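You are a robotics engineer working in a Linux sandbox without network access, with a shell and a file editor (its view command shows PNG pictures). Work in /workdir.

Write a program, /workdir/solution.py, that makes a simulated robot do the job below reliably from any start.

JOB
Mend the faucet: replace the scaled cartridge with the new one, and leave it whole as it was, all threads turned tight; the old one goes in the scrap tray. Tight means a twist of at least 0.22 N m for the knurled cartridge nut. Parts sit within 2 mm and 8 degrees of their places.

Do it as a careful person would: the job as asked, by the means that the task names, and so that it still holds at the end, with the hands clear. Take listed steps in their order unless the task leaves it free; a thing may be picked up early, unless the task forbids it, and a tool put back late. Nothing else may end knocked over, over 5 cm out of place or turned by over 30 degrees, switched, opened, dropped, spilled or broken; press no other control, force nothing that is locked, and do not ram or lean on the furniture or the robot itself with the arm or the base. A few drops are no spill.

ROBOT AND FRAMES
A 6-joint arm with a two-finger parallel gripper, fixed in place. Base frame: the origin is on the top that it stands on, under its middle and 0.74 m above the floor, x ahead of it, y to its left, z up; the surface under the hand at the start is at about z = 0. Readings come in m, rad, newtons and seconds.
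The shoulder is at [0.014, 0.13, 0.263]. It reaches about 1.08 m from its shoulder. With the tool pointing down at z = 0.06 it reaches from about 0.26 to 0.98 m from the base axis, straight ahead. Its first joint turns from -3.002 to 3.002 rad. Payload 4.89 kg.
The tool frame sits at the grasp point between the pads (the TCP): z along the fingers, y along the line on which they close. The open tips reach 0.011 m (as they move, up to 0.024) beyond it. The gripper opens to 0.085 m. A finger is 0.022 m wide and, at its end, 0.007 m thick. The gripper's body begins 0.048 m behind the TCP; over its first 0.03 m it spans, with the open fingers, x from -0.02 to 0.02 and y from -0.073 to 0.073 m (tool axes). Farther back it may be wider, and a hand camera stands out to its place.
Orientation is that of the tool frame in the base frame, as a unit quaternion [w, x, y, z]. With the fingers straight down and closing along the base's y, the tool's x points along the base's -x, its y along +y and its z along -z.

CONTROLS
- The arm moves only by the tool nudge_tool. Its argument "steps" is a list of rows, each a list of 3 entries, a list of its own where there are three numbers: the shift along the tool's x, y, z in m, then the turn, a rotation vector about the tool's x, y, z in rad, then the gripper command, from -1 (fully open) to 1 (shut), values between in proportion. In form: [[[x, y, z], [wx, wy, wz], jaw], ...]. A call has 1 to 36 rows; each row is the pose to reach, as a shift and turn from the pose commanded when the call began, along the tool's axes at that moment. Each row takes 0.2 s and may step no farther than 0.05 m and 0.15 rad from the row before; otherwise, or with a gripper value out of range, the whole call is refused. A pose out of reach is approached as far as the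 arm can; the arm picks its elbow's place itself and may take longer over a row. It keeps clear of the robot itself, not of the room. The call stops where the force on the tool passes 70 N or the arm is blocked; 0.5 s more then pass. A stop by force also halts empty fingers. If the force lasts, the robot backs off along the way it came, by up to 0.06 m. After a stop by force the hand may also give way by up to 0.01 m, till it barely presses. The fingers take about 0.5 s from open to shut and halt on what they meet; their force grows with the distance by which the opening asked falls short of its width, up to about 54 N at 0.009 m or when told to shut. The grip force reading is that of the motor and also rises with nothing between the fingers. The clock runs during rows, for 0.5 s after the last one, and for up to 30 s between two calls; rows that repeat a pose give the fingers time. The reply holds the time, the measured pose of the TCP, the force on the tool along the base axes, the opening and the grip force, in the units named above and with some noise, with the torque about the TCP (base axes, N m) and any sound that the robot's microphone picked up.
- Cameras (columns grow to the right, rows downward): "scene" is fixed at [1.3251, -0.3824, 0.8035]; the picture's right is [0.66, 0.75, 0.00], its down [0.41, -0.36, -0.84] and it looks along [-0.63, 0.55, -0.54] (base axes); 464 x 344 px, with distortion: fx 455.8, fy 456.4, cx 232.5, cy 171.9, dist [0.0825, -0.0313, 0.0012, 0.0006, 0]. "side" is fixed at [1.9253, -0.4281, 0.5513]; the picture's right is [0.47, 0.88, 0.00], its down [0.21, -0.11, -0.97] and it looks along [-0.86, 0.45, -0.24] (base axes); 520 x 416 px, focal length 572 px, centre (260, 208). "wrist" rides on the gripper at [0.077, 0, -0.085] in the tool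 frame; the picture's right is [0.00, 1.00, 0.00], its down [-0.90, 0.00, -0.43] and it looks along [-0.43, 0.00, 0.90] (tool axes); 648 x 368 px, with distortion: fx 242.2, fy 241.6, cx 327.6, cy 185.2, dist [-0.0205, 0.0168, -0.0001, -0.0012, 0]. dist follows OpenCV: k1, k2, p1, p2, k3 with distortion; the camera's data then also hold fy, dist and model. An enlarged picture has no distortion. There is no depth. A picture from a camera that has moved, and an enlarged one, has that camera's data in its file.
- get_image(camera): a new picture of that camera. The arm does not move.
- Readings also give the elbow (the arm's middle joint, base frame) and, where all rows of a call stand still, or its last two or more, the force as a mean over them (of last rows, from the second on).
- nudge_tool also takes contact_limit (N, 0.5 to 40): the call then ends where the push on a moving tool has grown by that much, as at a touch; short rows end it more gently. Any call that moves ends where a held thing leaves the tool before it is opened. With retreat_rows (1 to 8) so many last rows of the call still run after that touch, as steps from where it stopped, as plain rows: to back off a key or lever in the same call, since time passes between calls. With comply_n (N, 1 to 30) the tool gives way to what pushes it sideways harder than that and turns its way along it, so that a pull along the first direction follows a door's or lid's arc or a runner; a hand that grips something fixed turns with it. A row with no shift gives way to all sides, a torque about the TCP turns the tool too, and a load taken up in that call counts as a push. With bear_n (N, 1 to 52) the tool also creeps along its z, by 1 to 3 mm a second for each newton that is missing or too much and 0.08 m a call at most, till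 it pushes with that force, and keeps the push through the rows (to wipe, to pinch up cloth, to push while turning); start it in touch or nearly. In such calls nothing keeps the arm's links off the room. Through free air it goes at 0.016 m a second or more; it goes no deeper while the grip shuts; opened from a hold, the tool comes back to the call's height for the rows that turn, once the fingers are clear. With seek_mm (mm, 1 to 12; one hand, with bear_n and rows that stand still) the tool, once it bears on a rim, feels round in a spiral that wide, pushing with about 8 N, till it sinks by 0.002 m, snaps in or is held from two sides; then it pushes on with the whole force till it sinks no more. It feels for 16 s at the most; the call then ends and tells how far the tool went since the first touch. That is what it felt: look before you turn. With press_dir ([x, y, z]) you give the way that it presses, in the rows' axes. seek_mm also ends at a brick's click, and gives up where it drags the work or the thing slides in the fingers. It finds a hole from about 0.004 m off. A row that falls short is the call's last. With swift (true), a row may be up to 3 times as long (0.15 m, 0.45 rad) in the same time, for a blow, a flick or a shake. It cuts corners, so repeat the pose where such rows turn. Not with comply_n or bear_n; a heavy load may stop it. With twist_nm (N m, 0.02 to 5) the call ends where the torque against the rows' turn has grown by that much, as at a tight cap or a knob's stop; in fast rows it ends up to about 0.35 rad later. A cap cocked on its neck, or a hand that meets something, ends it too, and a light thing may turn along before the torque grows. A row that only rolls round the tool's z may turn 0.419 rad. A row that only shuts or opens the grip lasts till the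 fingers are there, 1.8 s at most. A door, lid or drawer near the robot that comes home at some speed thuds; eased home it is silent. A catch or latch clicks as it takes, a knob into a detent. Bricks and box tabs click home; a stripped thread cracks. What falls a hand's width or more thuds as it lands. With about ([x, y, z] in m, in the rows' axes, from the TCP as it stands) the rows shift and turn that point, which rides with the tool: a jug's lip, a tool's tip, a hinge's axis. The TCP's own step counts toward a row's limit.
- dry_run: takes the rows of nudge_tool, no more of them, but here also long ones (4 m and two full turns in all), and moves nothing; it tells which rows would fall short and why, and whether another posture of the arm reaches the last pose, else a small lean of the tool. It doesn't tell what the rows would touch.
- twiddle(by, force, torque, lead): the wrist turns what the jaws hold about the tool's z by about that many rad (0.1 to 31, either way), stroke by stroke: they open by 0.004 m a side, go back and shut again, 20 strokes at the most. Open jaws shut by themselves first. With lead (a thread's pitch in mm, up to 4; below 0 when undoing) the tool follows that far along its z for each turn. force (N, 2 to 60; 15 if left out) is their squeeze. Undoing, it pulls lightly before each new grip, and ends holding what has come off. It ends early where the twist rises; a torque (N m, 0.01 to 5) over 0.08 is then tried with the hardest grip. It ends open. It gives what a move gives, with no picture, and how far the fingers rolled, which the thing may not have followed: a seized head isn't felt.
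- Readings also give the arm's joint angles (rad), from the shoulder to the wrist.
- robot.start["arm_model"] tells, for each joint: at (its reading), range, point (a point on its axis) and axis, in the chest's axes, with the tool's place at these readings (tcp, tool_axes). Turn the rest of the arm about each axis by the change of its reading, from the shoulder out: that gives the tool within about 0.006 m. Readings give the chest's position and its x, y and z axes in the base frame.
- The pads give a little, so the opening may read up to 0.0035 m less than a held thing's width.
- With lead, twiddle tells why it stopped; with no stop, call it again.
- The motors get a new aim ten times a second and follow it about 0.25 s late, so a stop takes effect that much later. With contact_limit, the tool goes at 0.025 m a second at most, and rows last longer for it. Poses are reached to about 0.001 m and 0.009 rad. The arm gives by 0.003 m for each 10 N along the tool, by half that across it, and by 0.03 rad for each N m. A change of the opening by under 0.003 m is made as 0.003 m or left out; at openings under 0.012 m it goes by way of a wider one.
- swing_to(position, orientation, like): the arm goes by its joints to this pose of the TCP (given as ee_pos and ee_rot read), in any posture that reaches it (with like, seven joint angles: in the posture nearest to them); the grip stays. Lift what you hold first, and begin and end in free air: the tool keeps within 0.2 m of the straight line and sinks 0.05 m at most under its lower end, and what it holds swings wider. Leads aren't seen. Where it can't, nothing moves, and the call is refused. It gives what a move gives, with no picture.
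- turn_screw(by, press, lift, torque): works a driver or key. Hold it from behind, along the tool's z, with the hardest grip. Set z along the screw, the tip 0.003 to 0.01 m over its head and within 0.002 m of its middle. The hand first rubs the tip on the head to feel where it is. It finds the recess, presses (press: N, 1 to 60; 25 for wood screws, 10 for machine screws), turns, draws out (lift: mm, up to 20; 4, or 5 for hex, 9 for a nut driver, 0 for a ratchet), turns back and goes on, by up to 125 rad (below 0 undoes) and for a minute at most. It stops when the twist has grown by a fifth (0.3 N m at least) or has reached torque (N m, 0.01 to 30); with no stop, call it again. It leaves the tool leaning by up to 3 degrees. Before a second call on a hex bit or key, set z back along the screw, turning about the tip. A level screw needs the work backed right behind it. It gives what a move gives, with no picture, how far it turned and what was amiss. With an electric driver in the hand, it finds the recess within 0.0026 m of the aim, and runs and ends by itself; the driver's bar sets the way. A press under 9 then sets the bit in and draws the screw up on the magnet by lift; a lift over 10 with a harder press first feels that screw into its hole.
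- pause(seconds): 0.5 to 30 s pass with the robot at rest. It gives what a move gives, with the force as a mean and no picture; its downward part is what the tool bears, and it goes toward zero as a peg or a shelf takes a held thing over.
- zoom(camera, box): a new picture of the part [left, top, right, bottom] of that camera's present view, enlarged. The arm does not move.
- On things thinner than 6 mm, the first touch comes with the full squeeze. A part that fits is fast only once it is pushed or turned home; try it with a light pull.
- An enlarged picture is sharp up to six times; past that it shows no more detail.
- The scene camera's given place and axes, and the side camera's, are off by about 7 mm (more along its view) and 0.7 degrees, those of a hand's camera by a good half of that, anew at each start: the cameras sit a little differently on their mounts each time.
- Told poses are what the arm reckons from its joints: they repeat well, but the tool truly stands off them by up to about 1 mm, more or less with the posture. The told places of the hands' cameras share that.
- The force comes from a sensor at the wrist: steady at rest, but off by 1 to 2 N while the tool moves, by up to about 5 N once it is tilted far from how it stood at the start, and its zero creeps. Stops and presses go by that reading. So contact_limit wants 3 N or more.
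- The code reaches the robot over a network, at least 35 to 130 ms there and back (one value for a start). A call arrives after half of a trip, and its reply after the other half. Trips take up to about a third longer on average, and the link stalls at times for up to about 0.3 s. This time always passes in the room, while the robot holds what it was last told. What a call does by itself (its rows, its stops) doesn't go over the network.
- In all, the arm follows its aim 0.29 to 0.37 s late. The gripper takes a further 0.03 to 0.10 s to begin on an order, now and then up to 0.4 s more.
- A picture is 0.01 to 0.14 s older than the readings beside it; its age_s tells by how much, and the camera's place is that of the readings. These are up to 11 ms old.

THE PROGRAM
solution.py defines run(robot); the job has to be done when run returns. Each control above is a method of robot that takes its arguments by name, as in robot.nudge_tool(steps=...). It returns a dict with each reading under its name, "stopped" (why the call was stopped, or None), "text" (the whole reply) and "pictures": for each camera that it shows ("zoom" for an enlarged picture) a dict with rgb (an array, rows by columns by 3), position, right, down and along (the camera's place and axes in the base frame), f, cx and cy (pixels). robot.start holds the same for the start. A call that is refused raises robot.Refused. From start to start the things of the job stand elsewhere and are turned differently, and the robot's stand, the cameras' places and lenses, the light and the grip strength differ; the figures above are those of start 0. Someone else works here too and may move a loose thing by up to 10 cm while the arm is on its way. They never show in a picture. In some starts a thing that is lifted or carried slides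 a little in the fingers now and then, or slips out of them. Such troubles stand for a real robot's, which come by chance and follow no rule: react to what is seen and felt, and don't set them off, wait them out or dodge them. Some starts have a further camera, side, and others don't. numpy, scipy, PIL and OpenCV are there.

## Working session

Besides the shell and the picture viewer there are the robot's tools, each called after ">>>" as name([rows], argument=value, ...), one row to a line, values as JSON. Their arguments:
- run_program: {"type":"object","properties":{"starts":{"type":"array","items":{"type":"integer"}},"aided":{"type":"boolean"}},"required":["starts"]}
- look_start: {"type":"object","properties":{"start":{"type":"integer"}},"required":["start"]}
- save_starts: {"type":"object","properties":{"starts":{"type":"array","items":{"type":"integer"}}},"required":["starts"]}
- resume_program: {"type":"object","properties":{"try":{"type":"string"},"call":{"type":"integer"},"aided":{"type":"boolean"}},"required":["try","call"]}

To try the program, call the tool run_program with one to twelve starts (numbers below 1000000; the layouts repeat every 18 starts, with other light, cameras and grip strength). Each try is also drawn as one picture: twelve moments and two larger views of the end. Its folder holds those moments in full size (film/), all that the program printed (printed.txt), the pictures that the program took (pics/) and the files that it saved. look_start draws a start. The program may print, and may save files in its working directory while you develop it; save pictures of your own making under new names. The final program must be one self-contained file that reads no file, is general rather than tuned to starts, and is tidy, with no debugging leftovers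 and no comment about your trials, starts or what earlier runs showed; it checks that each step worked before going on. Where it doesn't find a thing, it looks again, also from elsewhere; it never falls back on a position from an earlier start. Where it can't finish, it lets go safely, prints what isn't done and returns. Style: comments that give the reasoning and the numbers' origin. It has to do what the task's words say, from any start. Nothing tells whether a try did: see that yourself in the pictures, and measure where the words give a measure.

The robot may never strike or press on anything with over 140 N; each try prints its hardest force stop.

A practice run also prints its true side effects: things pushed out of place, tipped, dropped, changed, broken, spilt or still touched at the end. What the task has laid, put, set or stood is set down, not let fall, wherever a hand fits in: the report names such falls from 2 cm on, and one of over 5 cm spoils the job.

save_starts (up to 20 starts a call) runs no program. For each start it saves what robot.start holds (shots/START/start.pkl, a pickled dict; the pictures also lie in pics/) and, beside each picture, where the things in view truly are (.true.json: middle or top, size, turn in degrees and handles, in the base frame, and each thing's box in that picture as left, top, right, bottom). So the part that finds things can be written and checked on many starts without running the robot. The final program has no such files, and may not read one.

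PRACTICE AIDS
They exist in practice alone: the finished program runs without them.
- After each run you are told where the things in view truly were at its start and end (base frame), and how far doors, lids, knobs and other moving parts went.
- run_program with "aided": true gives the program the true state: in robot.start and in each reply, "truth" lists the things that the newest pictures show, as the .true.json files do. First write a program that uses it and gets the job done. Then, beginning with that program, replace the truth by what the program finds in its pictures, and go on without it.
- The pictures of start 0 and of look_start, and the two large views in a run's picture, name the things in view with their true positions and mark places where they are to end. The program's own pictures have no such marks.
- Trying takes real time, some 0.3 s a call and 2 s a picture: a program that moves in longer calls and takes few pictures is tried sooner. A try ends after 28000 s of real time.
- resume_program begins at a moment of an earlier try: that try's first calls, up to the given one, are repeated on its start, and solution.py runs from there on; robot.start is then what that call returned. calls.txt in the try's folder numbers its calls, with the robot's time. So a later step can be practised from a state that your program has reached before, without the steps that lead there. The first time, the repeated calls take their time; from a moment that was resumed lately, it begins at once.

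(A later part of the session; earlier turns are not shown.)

View /workdir/view/wrist0.png

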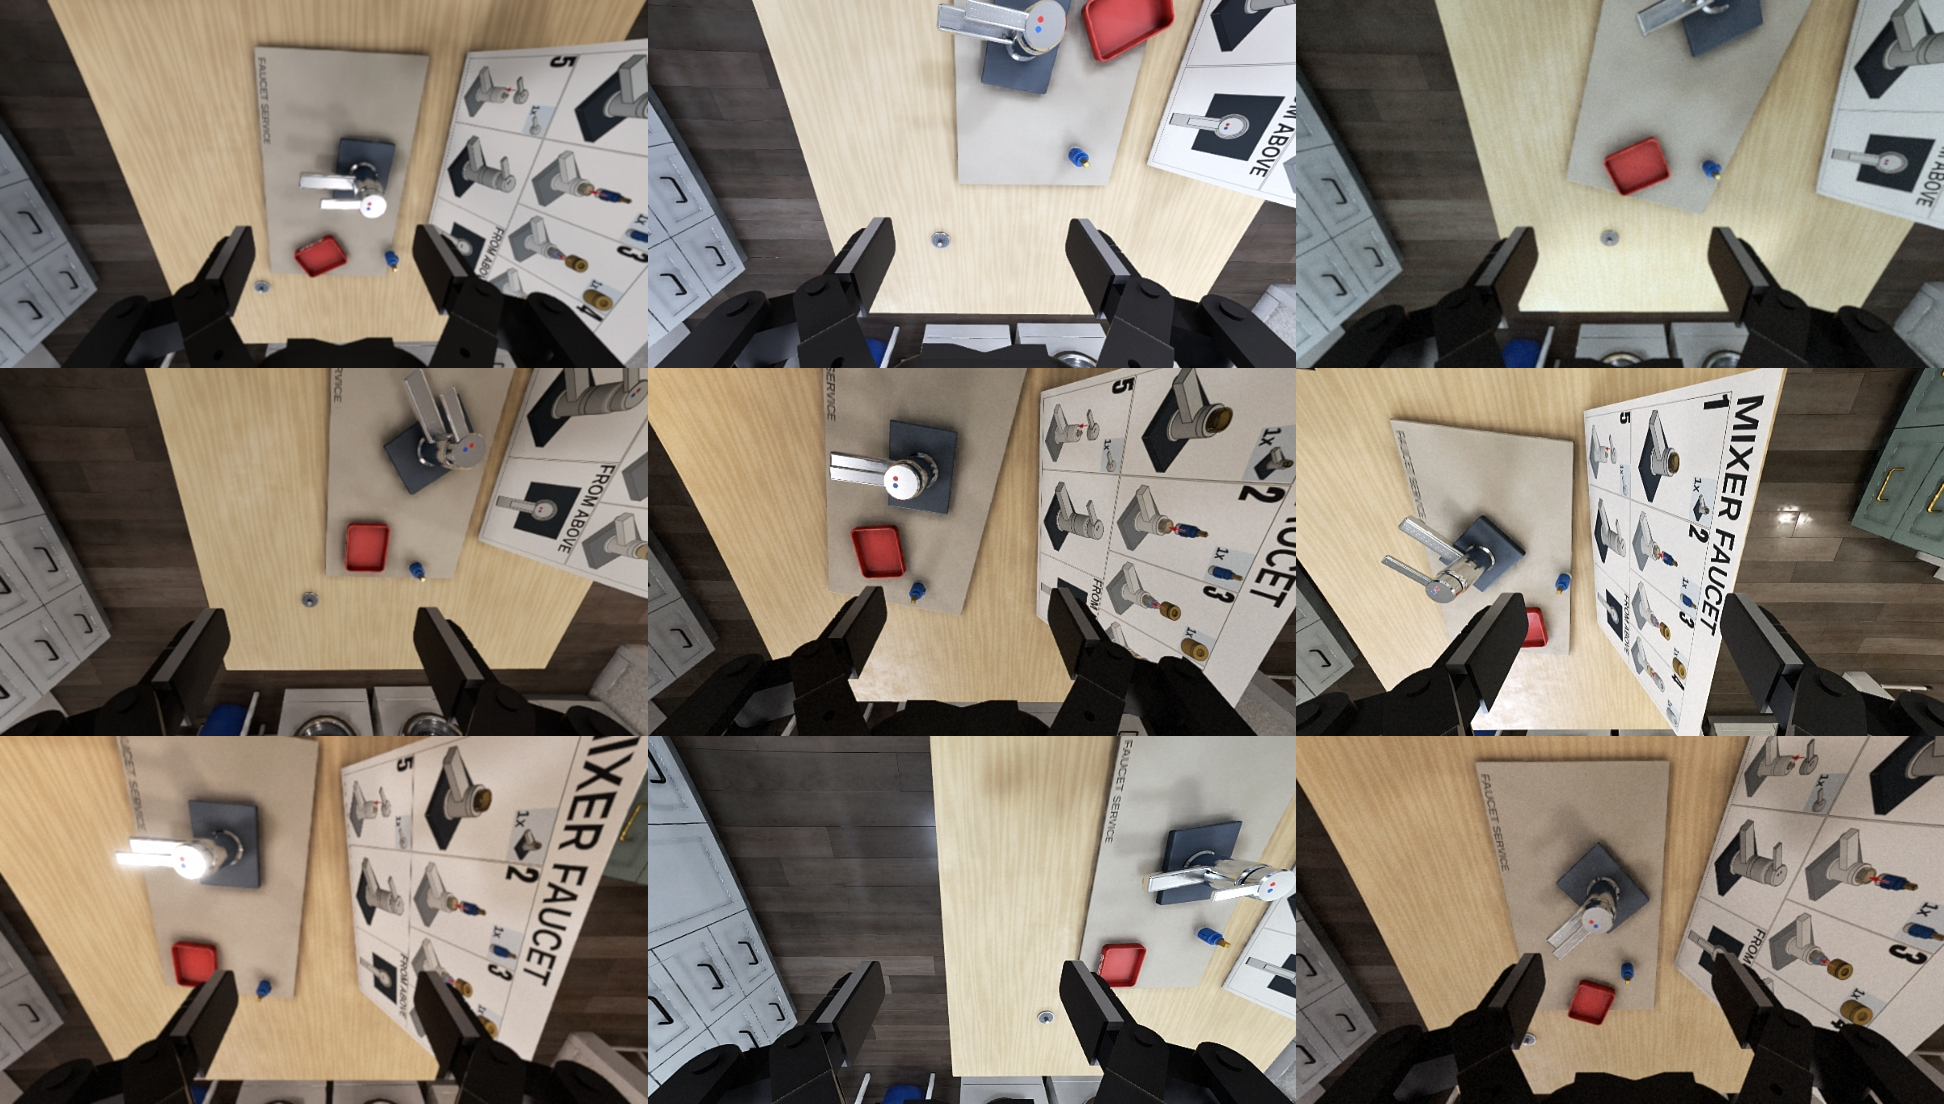

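View /workdir/view/scene0.png

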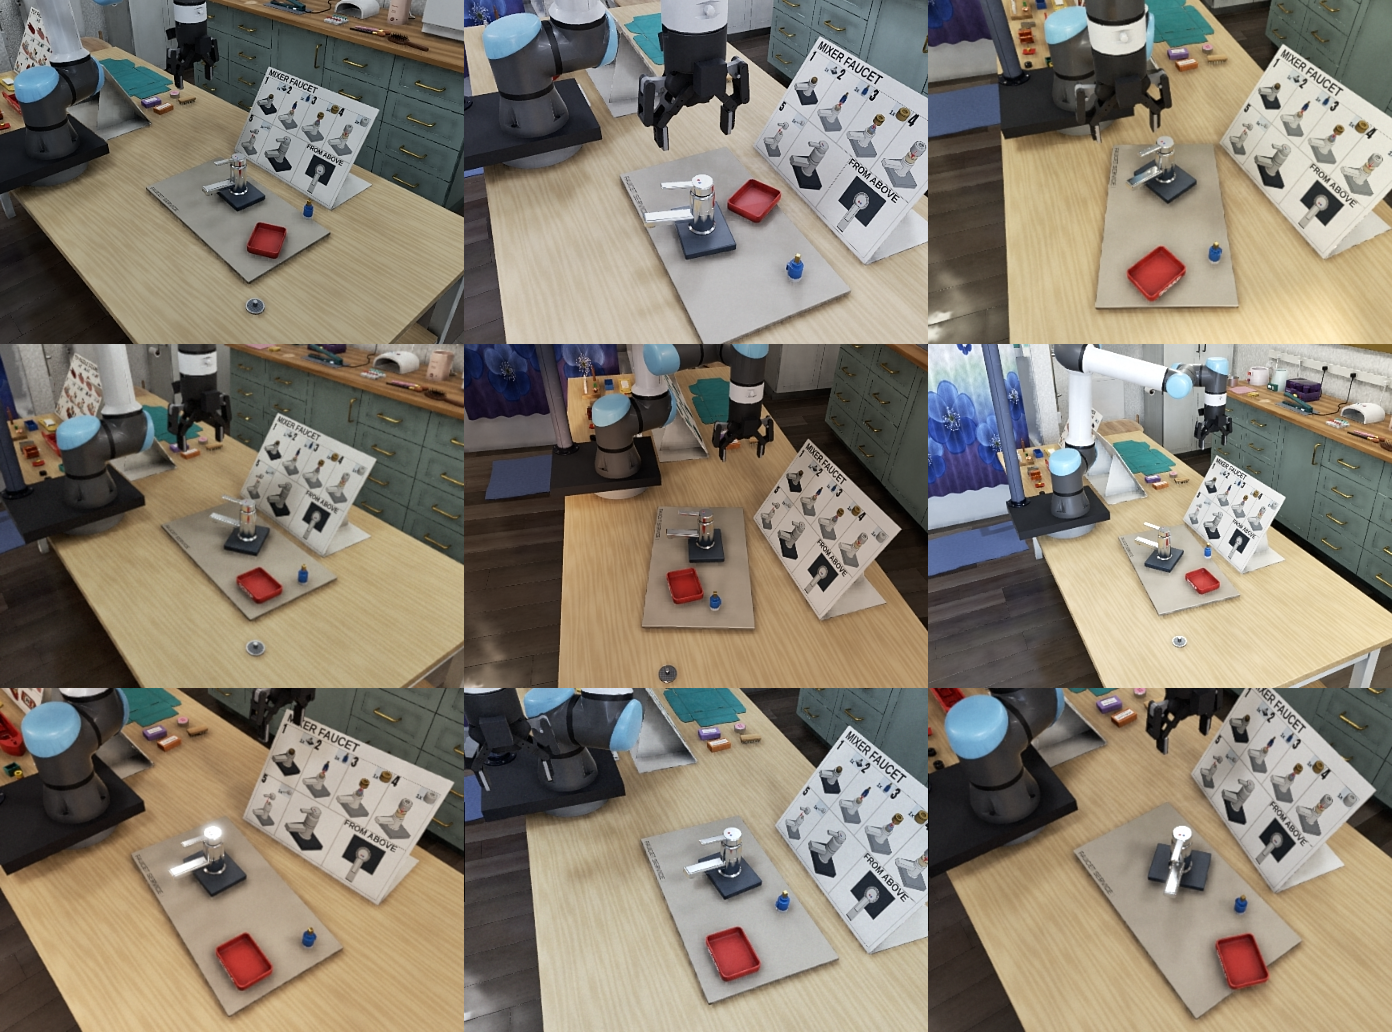

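View /workdir/view/scene1.png

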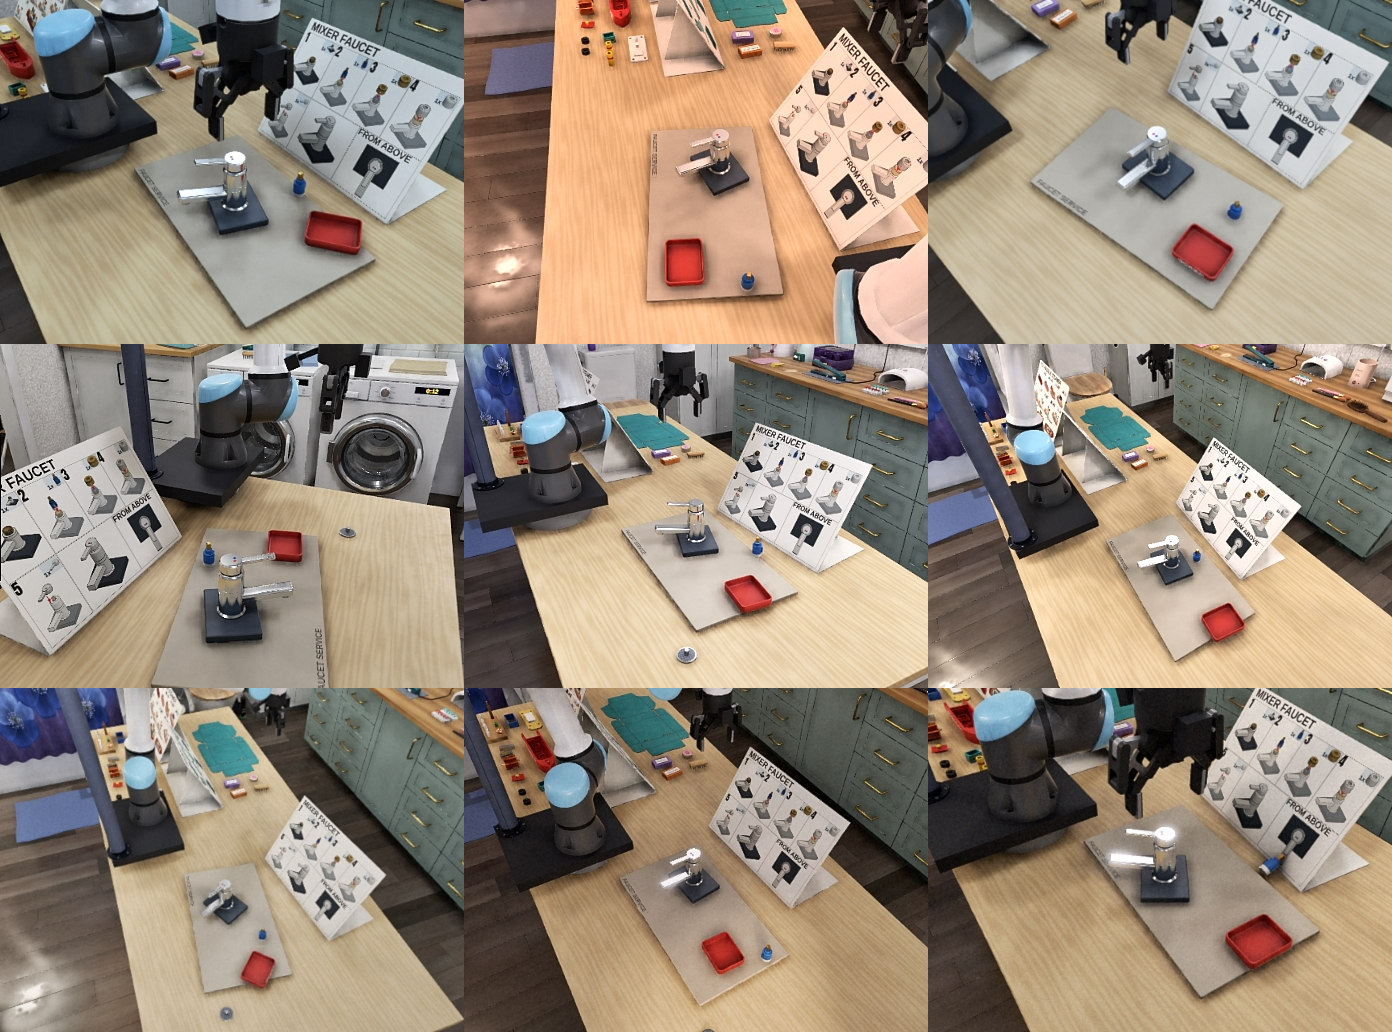

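```bash
cd /workdir; cat shots/17/pics/000_scene.true.json; cat > solution.py <<'E'
import numpy as np
from PIL import Image
def run(robot):
    p=robot.start['pictures']
    r=robot.zoom(camera='scene',box=[300,20,464,200]); print(r['text']); print({k:v for k,v in r['pictures']['zoom'].items() if k!='rgb'}, r['pictures']['zoom']['rgb'].shape)
    r=robot.zoom(camera='scene',box=[305,30,400,110])
    r=robot.zoom(camera='scene',box=[370,50,464,140])
    r=robot.zoom(camera='scene',box=[295,90,400,170])
    r=robot.zoom(camera='scene',box=[170,160,290,260])
    r=robot.zoom(camera='scene',box=[300,240,360,295])
    r=robot.zoom(camera='wrist',box=[400,130,460,190])
    print({k:v for k,v in r['pictures']['zoom'].items() if k!='rgb'}, r['pictures']['zoom']['rgb'].shape)
    print(dir(robot))
E
```

```text
{"time_s": 0.0, "things": [{"name": "mixer faucet body", "centre": [0.346, 0.143, 0.057], "size": [0.13, 0.165, 0.09], "yaw": -33.0, "tilt": 0, "foot_top_z": [0.012, 0.102], "box": [180, 166, 262, 214]}, {"name": "new cartridge", "centre": [0.457, 0.394, 0.023], "size": [0.028, 0.025, 0.058], "yaw": 176.0, "tilt": 65, "foot_top_z": [0.0, 0.047], "box": [331, 166, 356, 188]}, {"name": "faucet sleeve", "centre": [0.364, 0.171, 0.105], "size": [0.046, 0.047, 0.033], "yaw": -33.0, "tilt": 0, "foot_top_z": [0.088, 0.121], "box": [225, 154, 248, 174]}, {"name": "mixer faucet lever", "centre": [0.349, 0.147, 0.137], "size": [0.042, 0.099, 0.026], "yaw": -33.0, "tilt": 0, "foot_top_z": [0.124, 0.15], "box": [197, 139, 248, 159]}, {"name": "mixer scrap", "top": [0.596, 0.223, 0.016], "size": [0.094, 0.074], "yaw": -92.0}, {"name": "scrap tray", "centre": [0.596, 0.223, 0.023], "size": [0.1, 0.08, 0.022], "yaw": -92.0, "tilt": 0, "foot_top_z": [0.012, 0.034], "box": [297, 226, 365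, 281]}, {"name": "mesh strainer", "centre": [0.74, 0.05, 0.01], "size": [0.042, 0.042, 0.019], "yaw": -9.0, "tilt": 0, "foot_top_z": [0.0, 0.019]}, {"name": "beige work board", "centre": [0.391, 0.218, 0.006], "size": [0.48, 0.28, 0.012], "yaw": -2.0, "tilt": 0, "foot_top_z": [0.0, 0.012], "box": [155, 116, 393, 313]}]}
```

>>> run_program(starts=[1], aided=true)

```text
start 1: the program ran to its end; ended at 1 s after 7 calls; force stops 0; side effects: none; picture: runs/002_start1/film.png
truly, at the start (base frame, m): mixer faucet body middle [0.467, 0.208, 0.057], turned -9.0 degrees; new cartridge middle [0.64, 0.343, 0.041], turned -143.0 degrees; faucet sleeve middle [0.472, 0.24, 0.105], turned -9.0 degrees; mixer faucet lever middle [0.468, 0.212, 0.137], turned -9.0 degrees; mixer scrap top [0.443, 0.376, 0.016], turned -61.0 degrees; beige work board middle [0.464, 0.282, 0.006], turned 0.0 degrees; scrap tray middle [0.443, 0.376, 0.023], turned -61.0 degrees; mesh strainer middle [0.84, 0.1, 0.01], turned -9.0 degrees
truly, at the end (base frame, m): mixer faucet body middle [0.467, 0.208, 0.057], turned -9.0 degrees; new cartridge middle [0.64, 0.343, 0.041], turned -143.0 degrees; faucet sleeve middle [0.472, 0.24, 0.105], turned -9.0 degrees; mixer faucet lever middle [0.468, 0.212, 0.137], turned -9.0 degrees; mixer scrap top [0.443, 0.376, 0.016], turned -61.0 degrees; beige work board middle [0.464, 0.282, 0.006], turned 0.0 degrees; scrap tray middle [0.443, 0.376, 0.023], turned -61.0 degrees; mesh strainer middle [0.84, 0.1, 0.01], turned -9.0 degrees
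1.95 times; it has an f, cx and cy of its own
{'position': array([ 1.0582, -0.0311,  0.6736]), 'right': array([0.4107, 0.9118, 0.    ]), 'down': array([ 0.5665, -0.2551, -0.7836]), 'along': array([-0.7145,  0.3218, -0.6213]), 'f': 889.7, 'cx': 14.9, 'cy': 293.4, 'age_s': 0.048} (348, 464, 3)
{'position': array([0.5062, 0.1772, 0.4152]), 'right': array([ 1.2e-03,  1.0e+00, -3.0e-04]), 'down': array([ 9.029e-01, -9.000e-04,  4.299e-01]), 'along': array([ 4.299e-01, -8.000e-04, -9.029e-01]), 'f': 1489.0, 'cx': -309.3, 'cy': 342.1, 'age_s': 0.024} (372, 648, 3)
['Refused', '__class__', '__delattr__', '__dict__', '__dir__', '__doc__', '__eq__', '__firstlineno__', '__format__', '__ge__', '__getattr__', '__getattribute__', '__getstate__', '__gt__', '__hash__', '__init__', '__init_subclass__', '__le__', '__lt__', '__module__', '__ne__', '__new__', '__reduce__', '__reduce_ex__', '__repr__', '__setattr__', '__sizeof__', '__static_attributes__', '__str__', '__subclasshook__', '__weakref__', '_answer', '_n', 'start']
```

>>> look_start(start=17)

```text
time_s: 0.0
ee_pos: [0.5442, 0.0478, 0.3811]
ee_rot: [-0.001, 0.0, 1.0, 0.0]
ft_force: [0.0, 0.2, -0.1]
ft_torque: [-0.03, 0.0, 0.01]
finger_gap: 0.0852
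grip_force: 0.1
joint angles: [-0.182, -0.044, 0.0, 1.78, 1.735, 1.571, -0.182]
elbow: [0.0432, 0.01, 0.6882]
chest position: [-0.0001, 0.0001, 0.263]
chest axes: [[1.0, 0.0004, 0.0], [-0.0004, 1.0, 0.0], [0.0, 0.0, 1.0]]
pictures: runs/003_start17/pics/000_scene.png, runs/003_start17/pics/000_wrist.png, runs/003_start17/pics/000_side.png
```

```bash
cd /workdir; ls -R runs/002_start1; cat runs/002_start1/calls.txt; cat > tools/mont.py <<'E'
import sys
from PIL import Image, ImageDraw
out=sys.argv[1]; n=int(sys.argv[2]); sc=float(sys.argv[3]); fs=sys.argv[4:]
ims=[Image.open(f).convert('RGB') for f in fs]
ims=[i.resize((int(i.width*sc),int(i.height*sc)),Image.LANCZOS) for i in ims]
w=max(i.width for i in ims);h=max(i.height for i in ims)
M=Image.new('RGB',(w*n,h*((len(ims)+n-1)//n)))
for j,i in enumerate(ims):
    ImageDraw.Draw(i).text((3,3),'/'.join(fs[j].split('/')[-3:]).replace('/pics',''),fill=(255,0,255))
    M.paste(i,((j%n)*w,(j//n)*h))
M.save(out)
E
python3 tools/mont.py view/m.png 2 1.5 runs/002_start1/pics/00[1-7]*zoom*.png
```

```text
runs/002_start1:
calls.txt
film
film.png
pics
printed.txt
solution.py

runs/002_start1/film:
00_0s.png
01_0s.png
02_0s.png
03_0s.png
04_0s.png
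05_0s.png
06_1s.png
07_1s.png
08_1s.png
09_1s.png
10_1s.png
11_1s.png

runs/002_start1/pics:
000_scene.json
000_scene.png
000_side.json
000_side.png
000_wrist.json
000_wrist.png
001_zoom.json
001_zoom.png
002_zoom.json
002_zoom.png
003_zoom.json
003_zoom.png
004_zoom.json
004_zoom.png
005_zoom.json
005_zoom.png
006_zoom.json
006_zoom.png
007_zoom.json
007_zoom.png
1 0.1 s zoom
2 0.2 s zoom
3 0.3 s zoom
4 0.5 s zoom
5 0.6 s zoom
6 0.7 s zoom
7 0.9 s zoom
```

View /workdir/view/m.png

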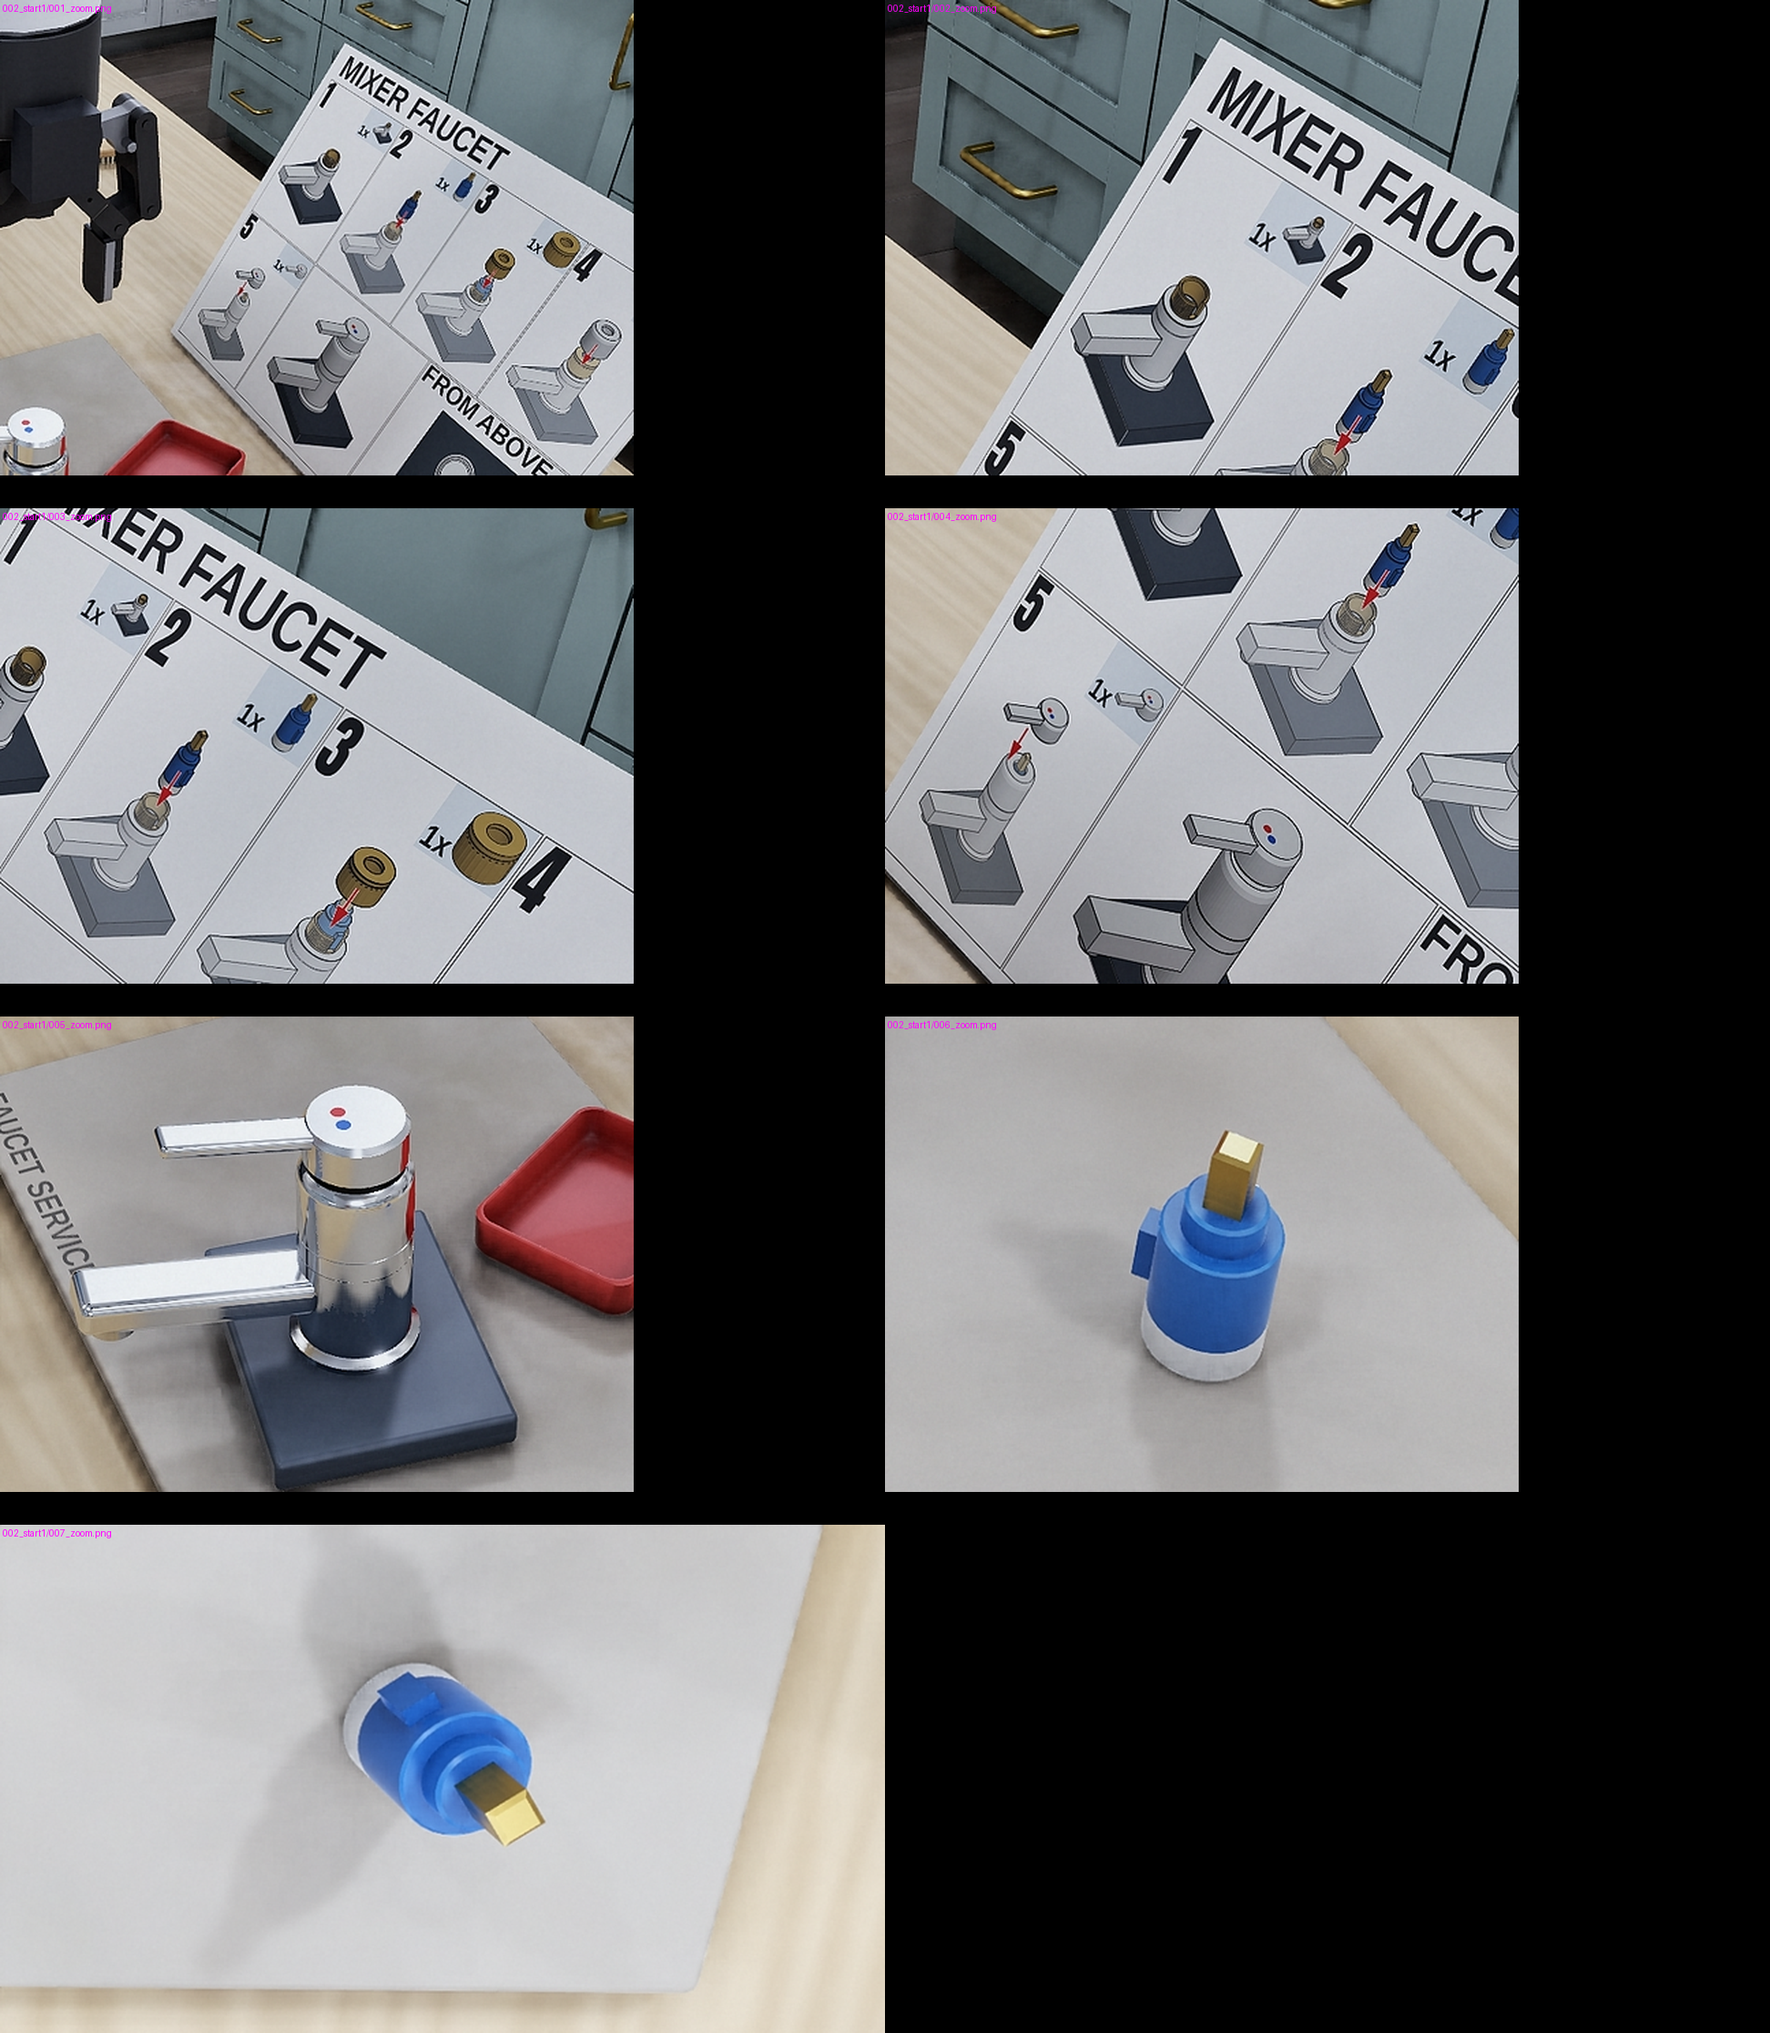

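```bash
cd /workdir; mkdir -p src; cat > src/dev.py <<'E'
import numpy as np, time, pickle
from scipy.spatial.transform import Rotation as Rot
np.set_printoptions(precision=4,suppress=True,linewidth=200)
def down(a):
    "tool x along azimuth a"
    x=np.array([np.cos(a),np.sin(a),0.]);z=np.array([0,0,-1.])
    return np.column_stack([x,np.cross(z,x),z])
def wrap(a): return (a+np.pi)%(2*np.pi)-np.pi
def jaw(w): return float(np.clip(1-2*w/0.085,-1,1))
class A:
    def __init__(s,robot,j=-1):
        s.rb=robot; s.take(robot.start); s.j=j; s.cp=s.p.copy(); s.cR=s.R.copy(); s.truth={}
        s.tr(robot.start)
    def tr(s,r):
        t=r.get('truth')
        if t:
            for x in (t['things'] if isinstance(t,dict) else t): s.truth[x['name']]=x
    def take(s,r):
        s.r=r
        if 'ee_pos' in r:
            s.p=np.array(r['ee_pos']);q=r['ee_rot'];s.R=Rot.from_quat([q[1],q[2],q[3],q[0]]).as_matrix()
            s.q=r['joint angles']
    def log(s,tag):
        r=s.r
        print(f"[{s.rb._n}] {tag}: t={r['time_s']} p={s.p} d={(s.p-s.cp)*1000} dR={Rot.from_matrix(s.R@s.cR.T).as_rotvec()} az={np.degrees(s.az()):.1f} F={r['ft_force']} T={r['ft_torque']} gap={r['finger_gap']} gf={r['grip_force']} q7={s.q[-1]} stop={r['stopped']} pics={list(r.get('pictures') or [])}")
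        ex=[l for l in r['text'].split('\n') if not l.startswith(('time_s','ee_','ft_','finger_gap','grip_force','joint angles','elbow','chest'))]
        if ex: print('     ',ex)
    def az(s): return np.arctan2(s.R[1,0],s.R[0,0])
    def call(s,name,**k):
        t=time.time();r=getattr(s.rb,name)(**k); s.take(r); s.tr(r); return r
    def sync(s): s.cp=s.p.copy(); s.cR=s.R.copy()
    def move(s,p=None,R=None,j=None,step=0.04,hold=0,tag='move',rs=0.14,**k):
        p=s.cp if p is None else np.array(p,float); R=s.cR if R is None else R
        if j is not None: s.j=j
        d=s.cR.T@(p-s.cp); w=Rot.from_matrix(s.cR.T@R).as_rotvec()
        n=int(max(1,np.ceil(np.linalg.norm(d)/step),np.ceil(np.linalg.norm(w)/rs)))
        rows=[[(d*i/n).tolist(),(w*i/n).tolist(),s.j] for i in range(1,n+1)]
        rows+=[rows[-1]]*hold
        s.call('nudge_tool',steps=rows,**k)
        s.cp=p.copy();s.cR=R.copy()
        s.log(tag)
        if s.r['stopped']: s.sync()
        return s.r
    def turn(s,a,**k):
        "go to azimuth a by the way the wrist allows"
        cur=np.arctan2(s.cR[1,0],s.cR[0,0])
        q7=s.q[-1]; tgt=wrap(q7-wrap(a-cur)); d=q7-tgt
        n=int(np.ceil(abs(d)/2.5))
        for i in range(1,n+1): s.move(R=down(cur+d*i/n),tag='turn',**k)
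    def grip(s,j,n=3,**k): return s.move(j=j,hold=n,tag='grip',**k)
    def pic(s,cam='wrist'):
        r=s.rb.get_image(camera=cam); s.tr(r); return r['pictures'][cam]
    def look(s,P,size,cam='wrist'):
        if cam=='wrist':
            pos=s.p+s.R@[0.077,0,-0.085]; ax=s.R@np.array([[0,1,0],[-.902,0,-.431],[-.431,0,.902]]).T; f,cx,cy,W,H=242,327.6,185.2,648,368
        else:
            c=s.cams[cam]; pos=c['position']; ax=np.column_stack([c['right'],c['down'],c['along']]);f,cx,cy=c['f'],c['cx'],c['cy'];H,W=c['rgb'].shape[:2]
        v=ax.T@(np.array(P)-pos); u=cx+f*v[0]/v[2]; w=cy+f*v[1]/v[2]; h=f*size/v[2]/2
        box=[int(max(0,u-h*W/H)),int(max(0,w-h)),int(min(W,u+h*W/H)),int(min(H,w+h))]
        r=s.rb.zoom(camera=cam,box=box); s.tr(r); print(f'[{s.rb._n}] zoom',cam,box)
        return r['pictures']['zoom']
    def show(s):
        for n,t in s.truth.items():
            if any(k in n for k in ('cartridge','faucet','nut','scrap')): print('   T',n,{k:v for k,v in t.items() if k not in('name','box')})
E
cat > src/e1.py <<'E'
def run(robot):
    a=A(robot); a.cams={k:v for k,v in robot.start['pictures'].items()}
    print(robot.start.keys()); a.show()
    T=a.truth; c=np.array(T['faucet sleeve']['centre']); yaw=np.radians(T['mixer faucet lever']['yaw'])
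    sp=yaw-np.pi/2   # spout azimuth
    t=time.time()
    a.move([c[0],c[1],0.25]); print(time.time()-t, a.r.keys())
    a.turn(sp)
    a.move([c[0],c[1],0.20]); a.move(hold=2)
    a.pic(); a.look([c[0],c[1],0.14],0.08)
    a.move([c[0],c[1],0.139],contact_limit=5,step=0.02)
    a.pic()
    a.grip(jaw(0.05))
    a.grip(1)
    a.pic()
    for i in range(5): a.move(a.cp+[0,0,0.003])
    a.move(a.cp+[0,0,0.03])
    a.pic(); a.look([c[0],c[1],0.13],0.12,'scene'); a.show()
E
cat src/dev.py src/e1.py > solution.py
```

```text
(no output)
```

>>> run_program(starts=[1], aided=true)

```text
start 1: the program ran to its end; ended at 20 s after 19 calls; force stops 0; side effects: mixer lever is still touched; picture: runs/004_start1/film.png
truly, at the start (base frame, m): mixer faucet body middle [0.467, 0.208, 0.057], turned -9.0 degrees; new cartridge middle [0.64, 0.343, 0.041], turned -143.0 degrees; faucet sleeve middle [0.472, 0.24, 0.105], turned -9.0 degrees; mixer faucet lever middle [0.468, 0.212, 0.137], turned -9.0 degrees; mixer scrap top [0.443, 0.376, 0.016], turned -61.0 degrees; beige work board middle [0.464, 0.282, 0.006], turned 0.0 degrees; scrap tray middle [0.443, 0.376, 0.023], turned -61.0 degrees; mesh strainer middle [0.84, 0.1, 0.01], turned -9.0 degrees
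truly, at the end (base frame, m): mixer faucet body middle [0.466, 0.208, 0.057], turned -9.0 degrees; new cartridge middle [0.64, 0.343, 0.041], turned -143.0 degrees; knurled cartridge nut middle [0.471, 0.24, 0.104], turned -9.0 degrees; faucet sleeve middle [0.471, 0.24, 0.106], turned -11.0 degrees; mixer faucet lever middle [0.467, 0.212, 0.181], turned -9.0 degrees; scaled cartridge middle [0.473, 0.24, 0.107], turned -9.0 degrees; mixer scrap top [0.443, 0.376, 0.016], turned -61.0 degrees; beige work board middle [0.464, 0.282, 0.006], turned 0.0 degrees; scrap tray middle [0.443, 0.376, 0.023], turned -61.0 degrees; faucet leaflet middle [0.455, 0.582, 0.133], turned 0.0 degrees; mesh strainer middle [0.84, 0.1, 0.01], turned -9.0 degrees
403 0.1401] d=[ 0.2  0.3 -4.9] dR=[0.0015 0.0013 0.0014] az=-98.9 F=[2.9, 0.7, -14.3] T=[0.04, -0.07, -0.01] gap=0.0416 gf=63.9 q7=-1.173 stop=None pics=[]
      ["joints allow a turn about the tool's z of: [4.189, -1.745]"]
[15] move: t=17.0 p=[0.4712 0.2405 0.1402] d=[-0.8  0.5 -7.8] dR=[0.0043 0.0011 0.0014] az=-98.9 F=[0.5, -0.4, -23.5] T=[0.21, 0.03, 0.02] gap=0.0416 gf=64.4 q7=-1.176 stop=None pics=[]
      ["joints allow a turn about the tool's z of: [4.189, -1.745]"]
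[16] move: t=17.9 p=[0.4715 0.2404 0.1433] d=[-0.5  0.4 -7.7] dR=[0.0072 0.0009 0.0014] az=-98.9 F=[0.4, -0.2, -23.8] T=[0.18, 0.05, 0.01] gap=0.0416 gf=63.6 q7=-1.175 stop=None pics=[]
      ["joints allow a turn about the tool's z of: [4.189, -1.745]"]
[17] move: t=19.0 p=[0.4722 0.2403 0.1544] d=[0.2 0.3 0.4] dR=[ 0.0026 -0.003   0.0014] az=-98.9 F=[-0.6, -1.0, -23.7] T=[0.23, -0.19, 0.0] gap=0.0416 gf=64.2 q7=-1.173 stop=None pics=[]
      ["joints allow a turn about the tool's z of: [4.189, -1.745]"]
[18] move: t=20.1 p=[0.4716 0.2399 0.1849] d=[-0.4 -0.1  0.9] dR=[-0.0046 -0.0039  0.0014] az=-98.9 F=[0.7, -0.8, -0.9] T=[0.1, 0.11, 0.0] gap=0.0416 gf=61.3 q7=-1.169 stop=None pics=[]
      ["joints allow a turn about the tool's z of: [4.189, -1.745]", 'heard: pop, pop']
[20] zoom scene [192, 152, 279, 217]
   T mixer faucet body {'centre': [0.466, 0.208, 0.057], 'size': [0.13, 0.165, 0.09], 'yaw': -9.0, 'tilt': 0, 'foot_top_z': [0.012, 0.102]}
   T new cartridge {'centre': [0.64, 0.343, 0.041], 'size': [0.028, 0.025, 0.058], 'yaw': -143.0, 'tilt': 0, 'foot_top_z': [0.012, 0.07]}
   T faucet sleeve {'centre': [0.471, 0.24, 0.106], 'size': [0.046, 0.047, 0.033], 'yaw': -11.0, 'tilt': 0, 'foot_top_z': [0.089, 0.122]}
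   T mixer faucet lever {'centre': [0.467, 0.212, 0.181], 'size': [0.042, 0.099, 0.026], 'yaw': -9.0, 'tilt': 0, 'foot_top_z': [0.168, 0.194]}
   T mixer scrap {'top': [0.443, 0.376, 0.016], 'size': [0.094, 0.074], 'yaw': -61.0}
   T scrap tray {'centre': [0.443, 0.376, 0.023], 'size': [0.1, 0.08, 0.022], 'yaw': -61.0, 'tilt': 0, 'foot_top_z': [0.012, 0.034]}
   T faucet leaflet {'centre': [0.455, 0.582, 0.133], 'size': [0.42, 0.193, 0.265], 'yaw': 0.0, 'tilt': 0, 'foot_top_z': [0.0, 0.265]}
   T knurled cartridge nut {'centre': [0.471, 0.24, 0.104], 'size': [0.039, 0.039, 0.023], 'yaw': -9.0, 'tilt': 0, 'foot_top_z': [0.093, 0.116]}
   T scaled cartridge {'centre': [0.473, 0.24, 0.107], 'size': [0.028, 0.025, 0.058], 'yaw': -9.0, 'tilt': 0, 'foot_top_z': [0.078, 0.136]}
```

```bash
cd /workdir; cut -c1-260 runs/004_start1/printed.txt | grep -v "joints allow a turn about the tool's z of: [^']*\"\]$" | head -40; ls runs/004_start1/pics; python3 tools/mont.py view/m.png 2 1 $(ls runs/004_start1/pics/*.png | tail -n +4)
```

```text
dict_keys(['stopped', 'text', 'time_s', 'ee_pos', 'ee_rot', 'ft_force', 'ft_torque', 'finger_gap', 'grip_force', 'joint angles', 'elbow', 'chest position', 'chest axes', 'truth', 'pictures', 'arm_model'])
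   T mixer faucet body {'centre': [0.467, 0.208, 0.057], 'size': [0.13, 0.165, 0.09], 'yaw': -9.0, 'tilt': 0, 'foot_top_z': [0.012, 0.102]}
   T new cartridge {'centre': [0.64, 0.343, 0.041], 'size': [0.028, 0.025, 0.058], 'yaw': -143.0, 'tilt': 0, 'foot_top_z': [0.012, 0.07]}
   T faucet sleeve {'centre': [0.472, 0.24, 0.105], 'size': [0.046, 0.047, 0.033], 'yaw': -9.0, 'tilt': 0, 'foot_top_z': [0.088, 0.121]}
   T mixer faucet lever {'centre': [0.468, 0.212, 0.137], 'size': [0.042, 0.099, 0.026], 'yaw': -9.0, 'tilt': 0, 'foot_top_z': [0.124, 0.15]}
   T mixer scrap {'top': [0.443, 0.376, 0.016], 'size': [0.094, 0.074], 'yaw': -61.0}
   T scrap tray {'centre': [0.443, 0.376, 0.023], 'size': [0.1, 0.08, 0.022], 'yaw': -61.0, 'tilt': 0, 'foot_top_z': [0.012, 0.034]}
[2] move: t=1.5 p=[0.4713 0.2406 0.2496] d=[-0.7  0.6 -0.4] dR=[-0.002 -0.002  0.   ] az=-180.0 F=[0.1, 0.2, -0.5] T=[-0.03, 0.05, 0.0] gap=0.0851 gf=0.1 q7=0.244 stop=None pics=[]
3.725872278213501 dict_keys(['stopped', 'text', 'time_s', 'ee_pos', 'ee_rot', 'ft_force', 'ft_torque', 'finger_gap', 'grip_force', 'joint angles', 'elbow', "joints allow a turn about the tool's z of", 'chest position', 'chest axes', 'truth', 'pictures'])
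[3] turn: t=4.5 p=[0.4718 0.2405 0.2497] d=[-0.2  0.5 -0.3] dR=[0.0015 0.0013 0.0042] az=-98.8 F=[0.1, -0.4, -0.4] T=[0.07, 0.02, 0.0] gap=0.0851 gf=0.1 q7=-1.175 stop=None pics=[]
[4] move: t=5.6 p=[0.4718 0.2405 0.1997] d=[-0.2  0.5 -0.3] dR=[ 0.0015  0.0013 -0.0002] az=-99.0 F=[0.1, -0.6, -0.4] T=[0.07, 0.03, 0.0] gap=0.0851 gf=0.1 q7=-1.173 stop=None pics=[]
[5] move: t=7.0 p=[0.4718 0.2405 0.1998] d=[-0.2  0.5 -0.2] dR=[ 0.0015  0.0013 -0.0002] az=-99.0 F=[0.1, -0.8, -0.5] T=[0.1, 0.03, 0.0] gap=0.0851 gf=0.1 q7=-1.171 stop=None pics=[]
[7] zoom wrist [222, 135, 431, 254]
[8] move: t=10.4 p=[0.4721 0.2404 0.1391] d=[0.1 0.4 0.1] dR=[ 0.0015  0.0013 -0.0002] az=-99.0 F=[0.0, 0.2, -0.1] T=[-0.03, 0.01, 0.0] gap=0.0851 gf=0.0 q7=-1.173 stop=None pics=[]
[10] grip: t=12.3 p=[0.4721 0.2404 0.1391] d=[0.1 0.4 0.1] dR=[ 0.0015  0.0013 -0.0002] az=-99.0 F=[0.0, -0.1, 0.5] T=[0.01, 0.0, 0.0] gap=0.0503 gf=0.2 q7=-1.173 stop=None pics=[]
[11] grip: t=14.0 p=[0.4722 0.2403 0.14  ] d=[0.2 0.3 1. ] dR=[0.0015 0.0013 0.0014] az=-98.9 F=[-0.7, -0.2, 2.9] T=[0.01, -0.01, -0.01] gap=0.0416 gf=63.9 q7=-1.173 stop=None pics=[]
[13] move: t=15.1 p=[0.4722 0.2403 0.14  ] d=[ 0.2  0.3 -2. ] dR=[0.0015 0.0013 0.0014] az=-98.9 F=[1.4, 0.0, -5.8] T=[0.07, -0.01, 0.01] gap=0.0416 gf=63.9 q7=-1.173 stop=None pics=[]
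[14] move: t=16.0 p=[0.4722 0.2403 0.1401] d=[ 0.2  0.3 -4.9] dR=[0.0015 0.0013 0.0014] az=-98.9 F=[2.9, 0.7, -14.3] T=[0.04, -0.07, -0.01] gap=0.0416 gf=63.9 q7=-1.173 stop=None pics=[]
[15] move: t=17.0 p=[0.4712 0.2405 0.1402] d=[-0.8  0.5 -7.8] dR=[0.0043 0.0011 0.0014] az=-98.9 F=[0.5, -0.4, -23.5] T=[0.21, 0.03, 0.02] gap=0.0416 gf=64.4 q7=-1.176 stop=None pics=[]
[16] move: t=17.9 p=[0.4715 0.2404 0.1433] d=[-0.5  0.4 -7.7] dR=[0.0072 0.0009 0.0014] az=-98.9 F=[0.4, -0.2, -23.8] T=[0.18, 0.05, 0.01] gap=0.0416 gf=63.6 q7=-1.175 stop=None pics=[]
[17] move: t=19.0 p=[0.4722 0.2403 0.1544] d=[0.2 0.3 0.4] dR=[ 0.0026 -0.003   0.0014] az=-98.9 F=[-0.6, -1.0, -23.7] T=[0.23, -0.19, 0.0] gap=0.0416 gf=64.2 q7=-1.173 stop=None pics=[]
[18] move: t=20.1 p=[0.4716 0.2399 0.1849] d=[-0.4 -0.1  0.9] dR=[-0.0046 -0.0039  0.0014] az=-98.9 F=[0.7, -0.8, -0.9] T=[0.1, 0.11, 0.0] gap=0.0416 gf=61.3 q7=-1.169 stop=None pics=[]
      ["joints allow a turn about the tool's z of: [4.189, -1.745]", 'heard: pop, pop']
[20] zoom scene [192, 152, 279, 217]
   T mixer faucet body {'centre': [0.466, 0.208, 0.057], 'size': [0.13, 0.165, 0.09], 'yaw': -9.0, 'tilt': 0, 'foot_top_z': [0.012, 0.102]}
   T new cartridge {'centre': [0.64, 0.343, 0.041], 'size': [0.028, 0.025, 0.058], 'yaw': -143.0, 'tilt': 0, 'foot_top_z': [0.012, 0.07]}
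   T faucet sleeve {'centre': [0.471, 0.24, 0.106], 'size': [0.046, 0.047, 0.033], 'yaw': -11.0, 'tilt': 0, 'foot_top_z': [0.089, 0.122]}
   T mixer faucet lever {'centre': [0.467, 0.212, 0.181], 'size': [0.042, 0.099, 0.026], 'yaw': -9.0, 'tilt': 0, 'foot_top_z': [0.168, 0.194]}
   T mixer scrap {'top': [0.443, 0.376, 0.016], 'size': [0.094, 0.074], 'yaw': -61.0}
   T scrap tray {'centre': [0.443, 0.376, 0.023], 'size': [0.1, 0.08, 0.022], 'yaw': -61.0, 'tilt': 0, 'foot_top_z': [0.012, 0.034]}
   T faucet leaflet {'centre': [0.455, 0.582, 0.133], 'size': [0.42, 0.193, 0.265], 'yaw': 0.0, 'tilt': 0, 'foot_top_z': [0.0, 0.265]}
   T knurled cartridge nut {'centre': [0.471, 0.24, 0.104], 'size': [0.039, 0.039, 0.023], 'yaw': -9.0, 'tilt': 0, 'foot_top_z': [0.093, 0.116]}
   T scaled cartridge {'centre': [0.473, 0.24, 0.107], 'size': [0.028, 0.025, 0.058], 'yaw': -9.0, 'tilt': 0, 'foot_top_z': [0.078, 0.136]}
000_scene.json
000_scene.png
000_side.json
000_side.png
000_wrist.json
000_wrist.png
006_wrist.json
006_wrist.png
007_zoom.json
007_zoom.png
009_wrist.json
009_wrist.png
013_wrist.json
013_wrist.png
021_wrist.json
021_wrist.png
022_zoom.json
022_zoom.png
```

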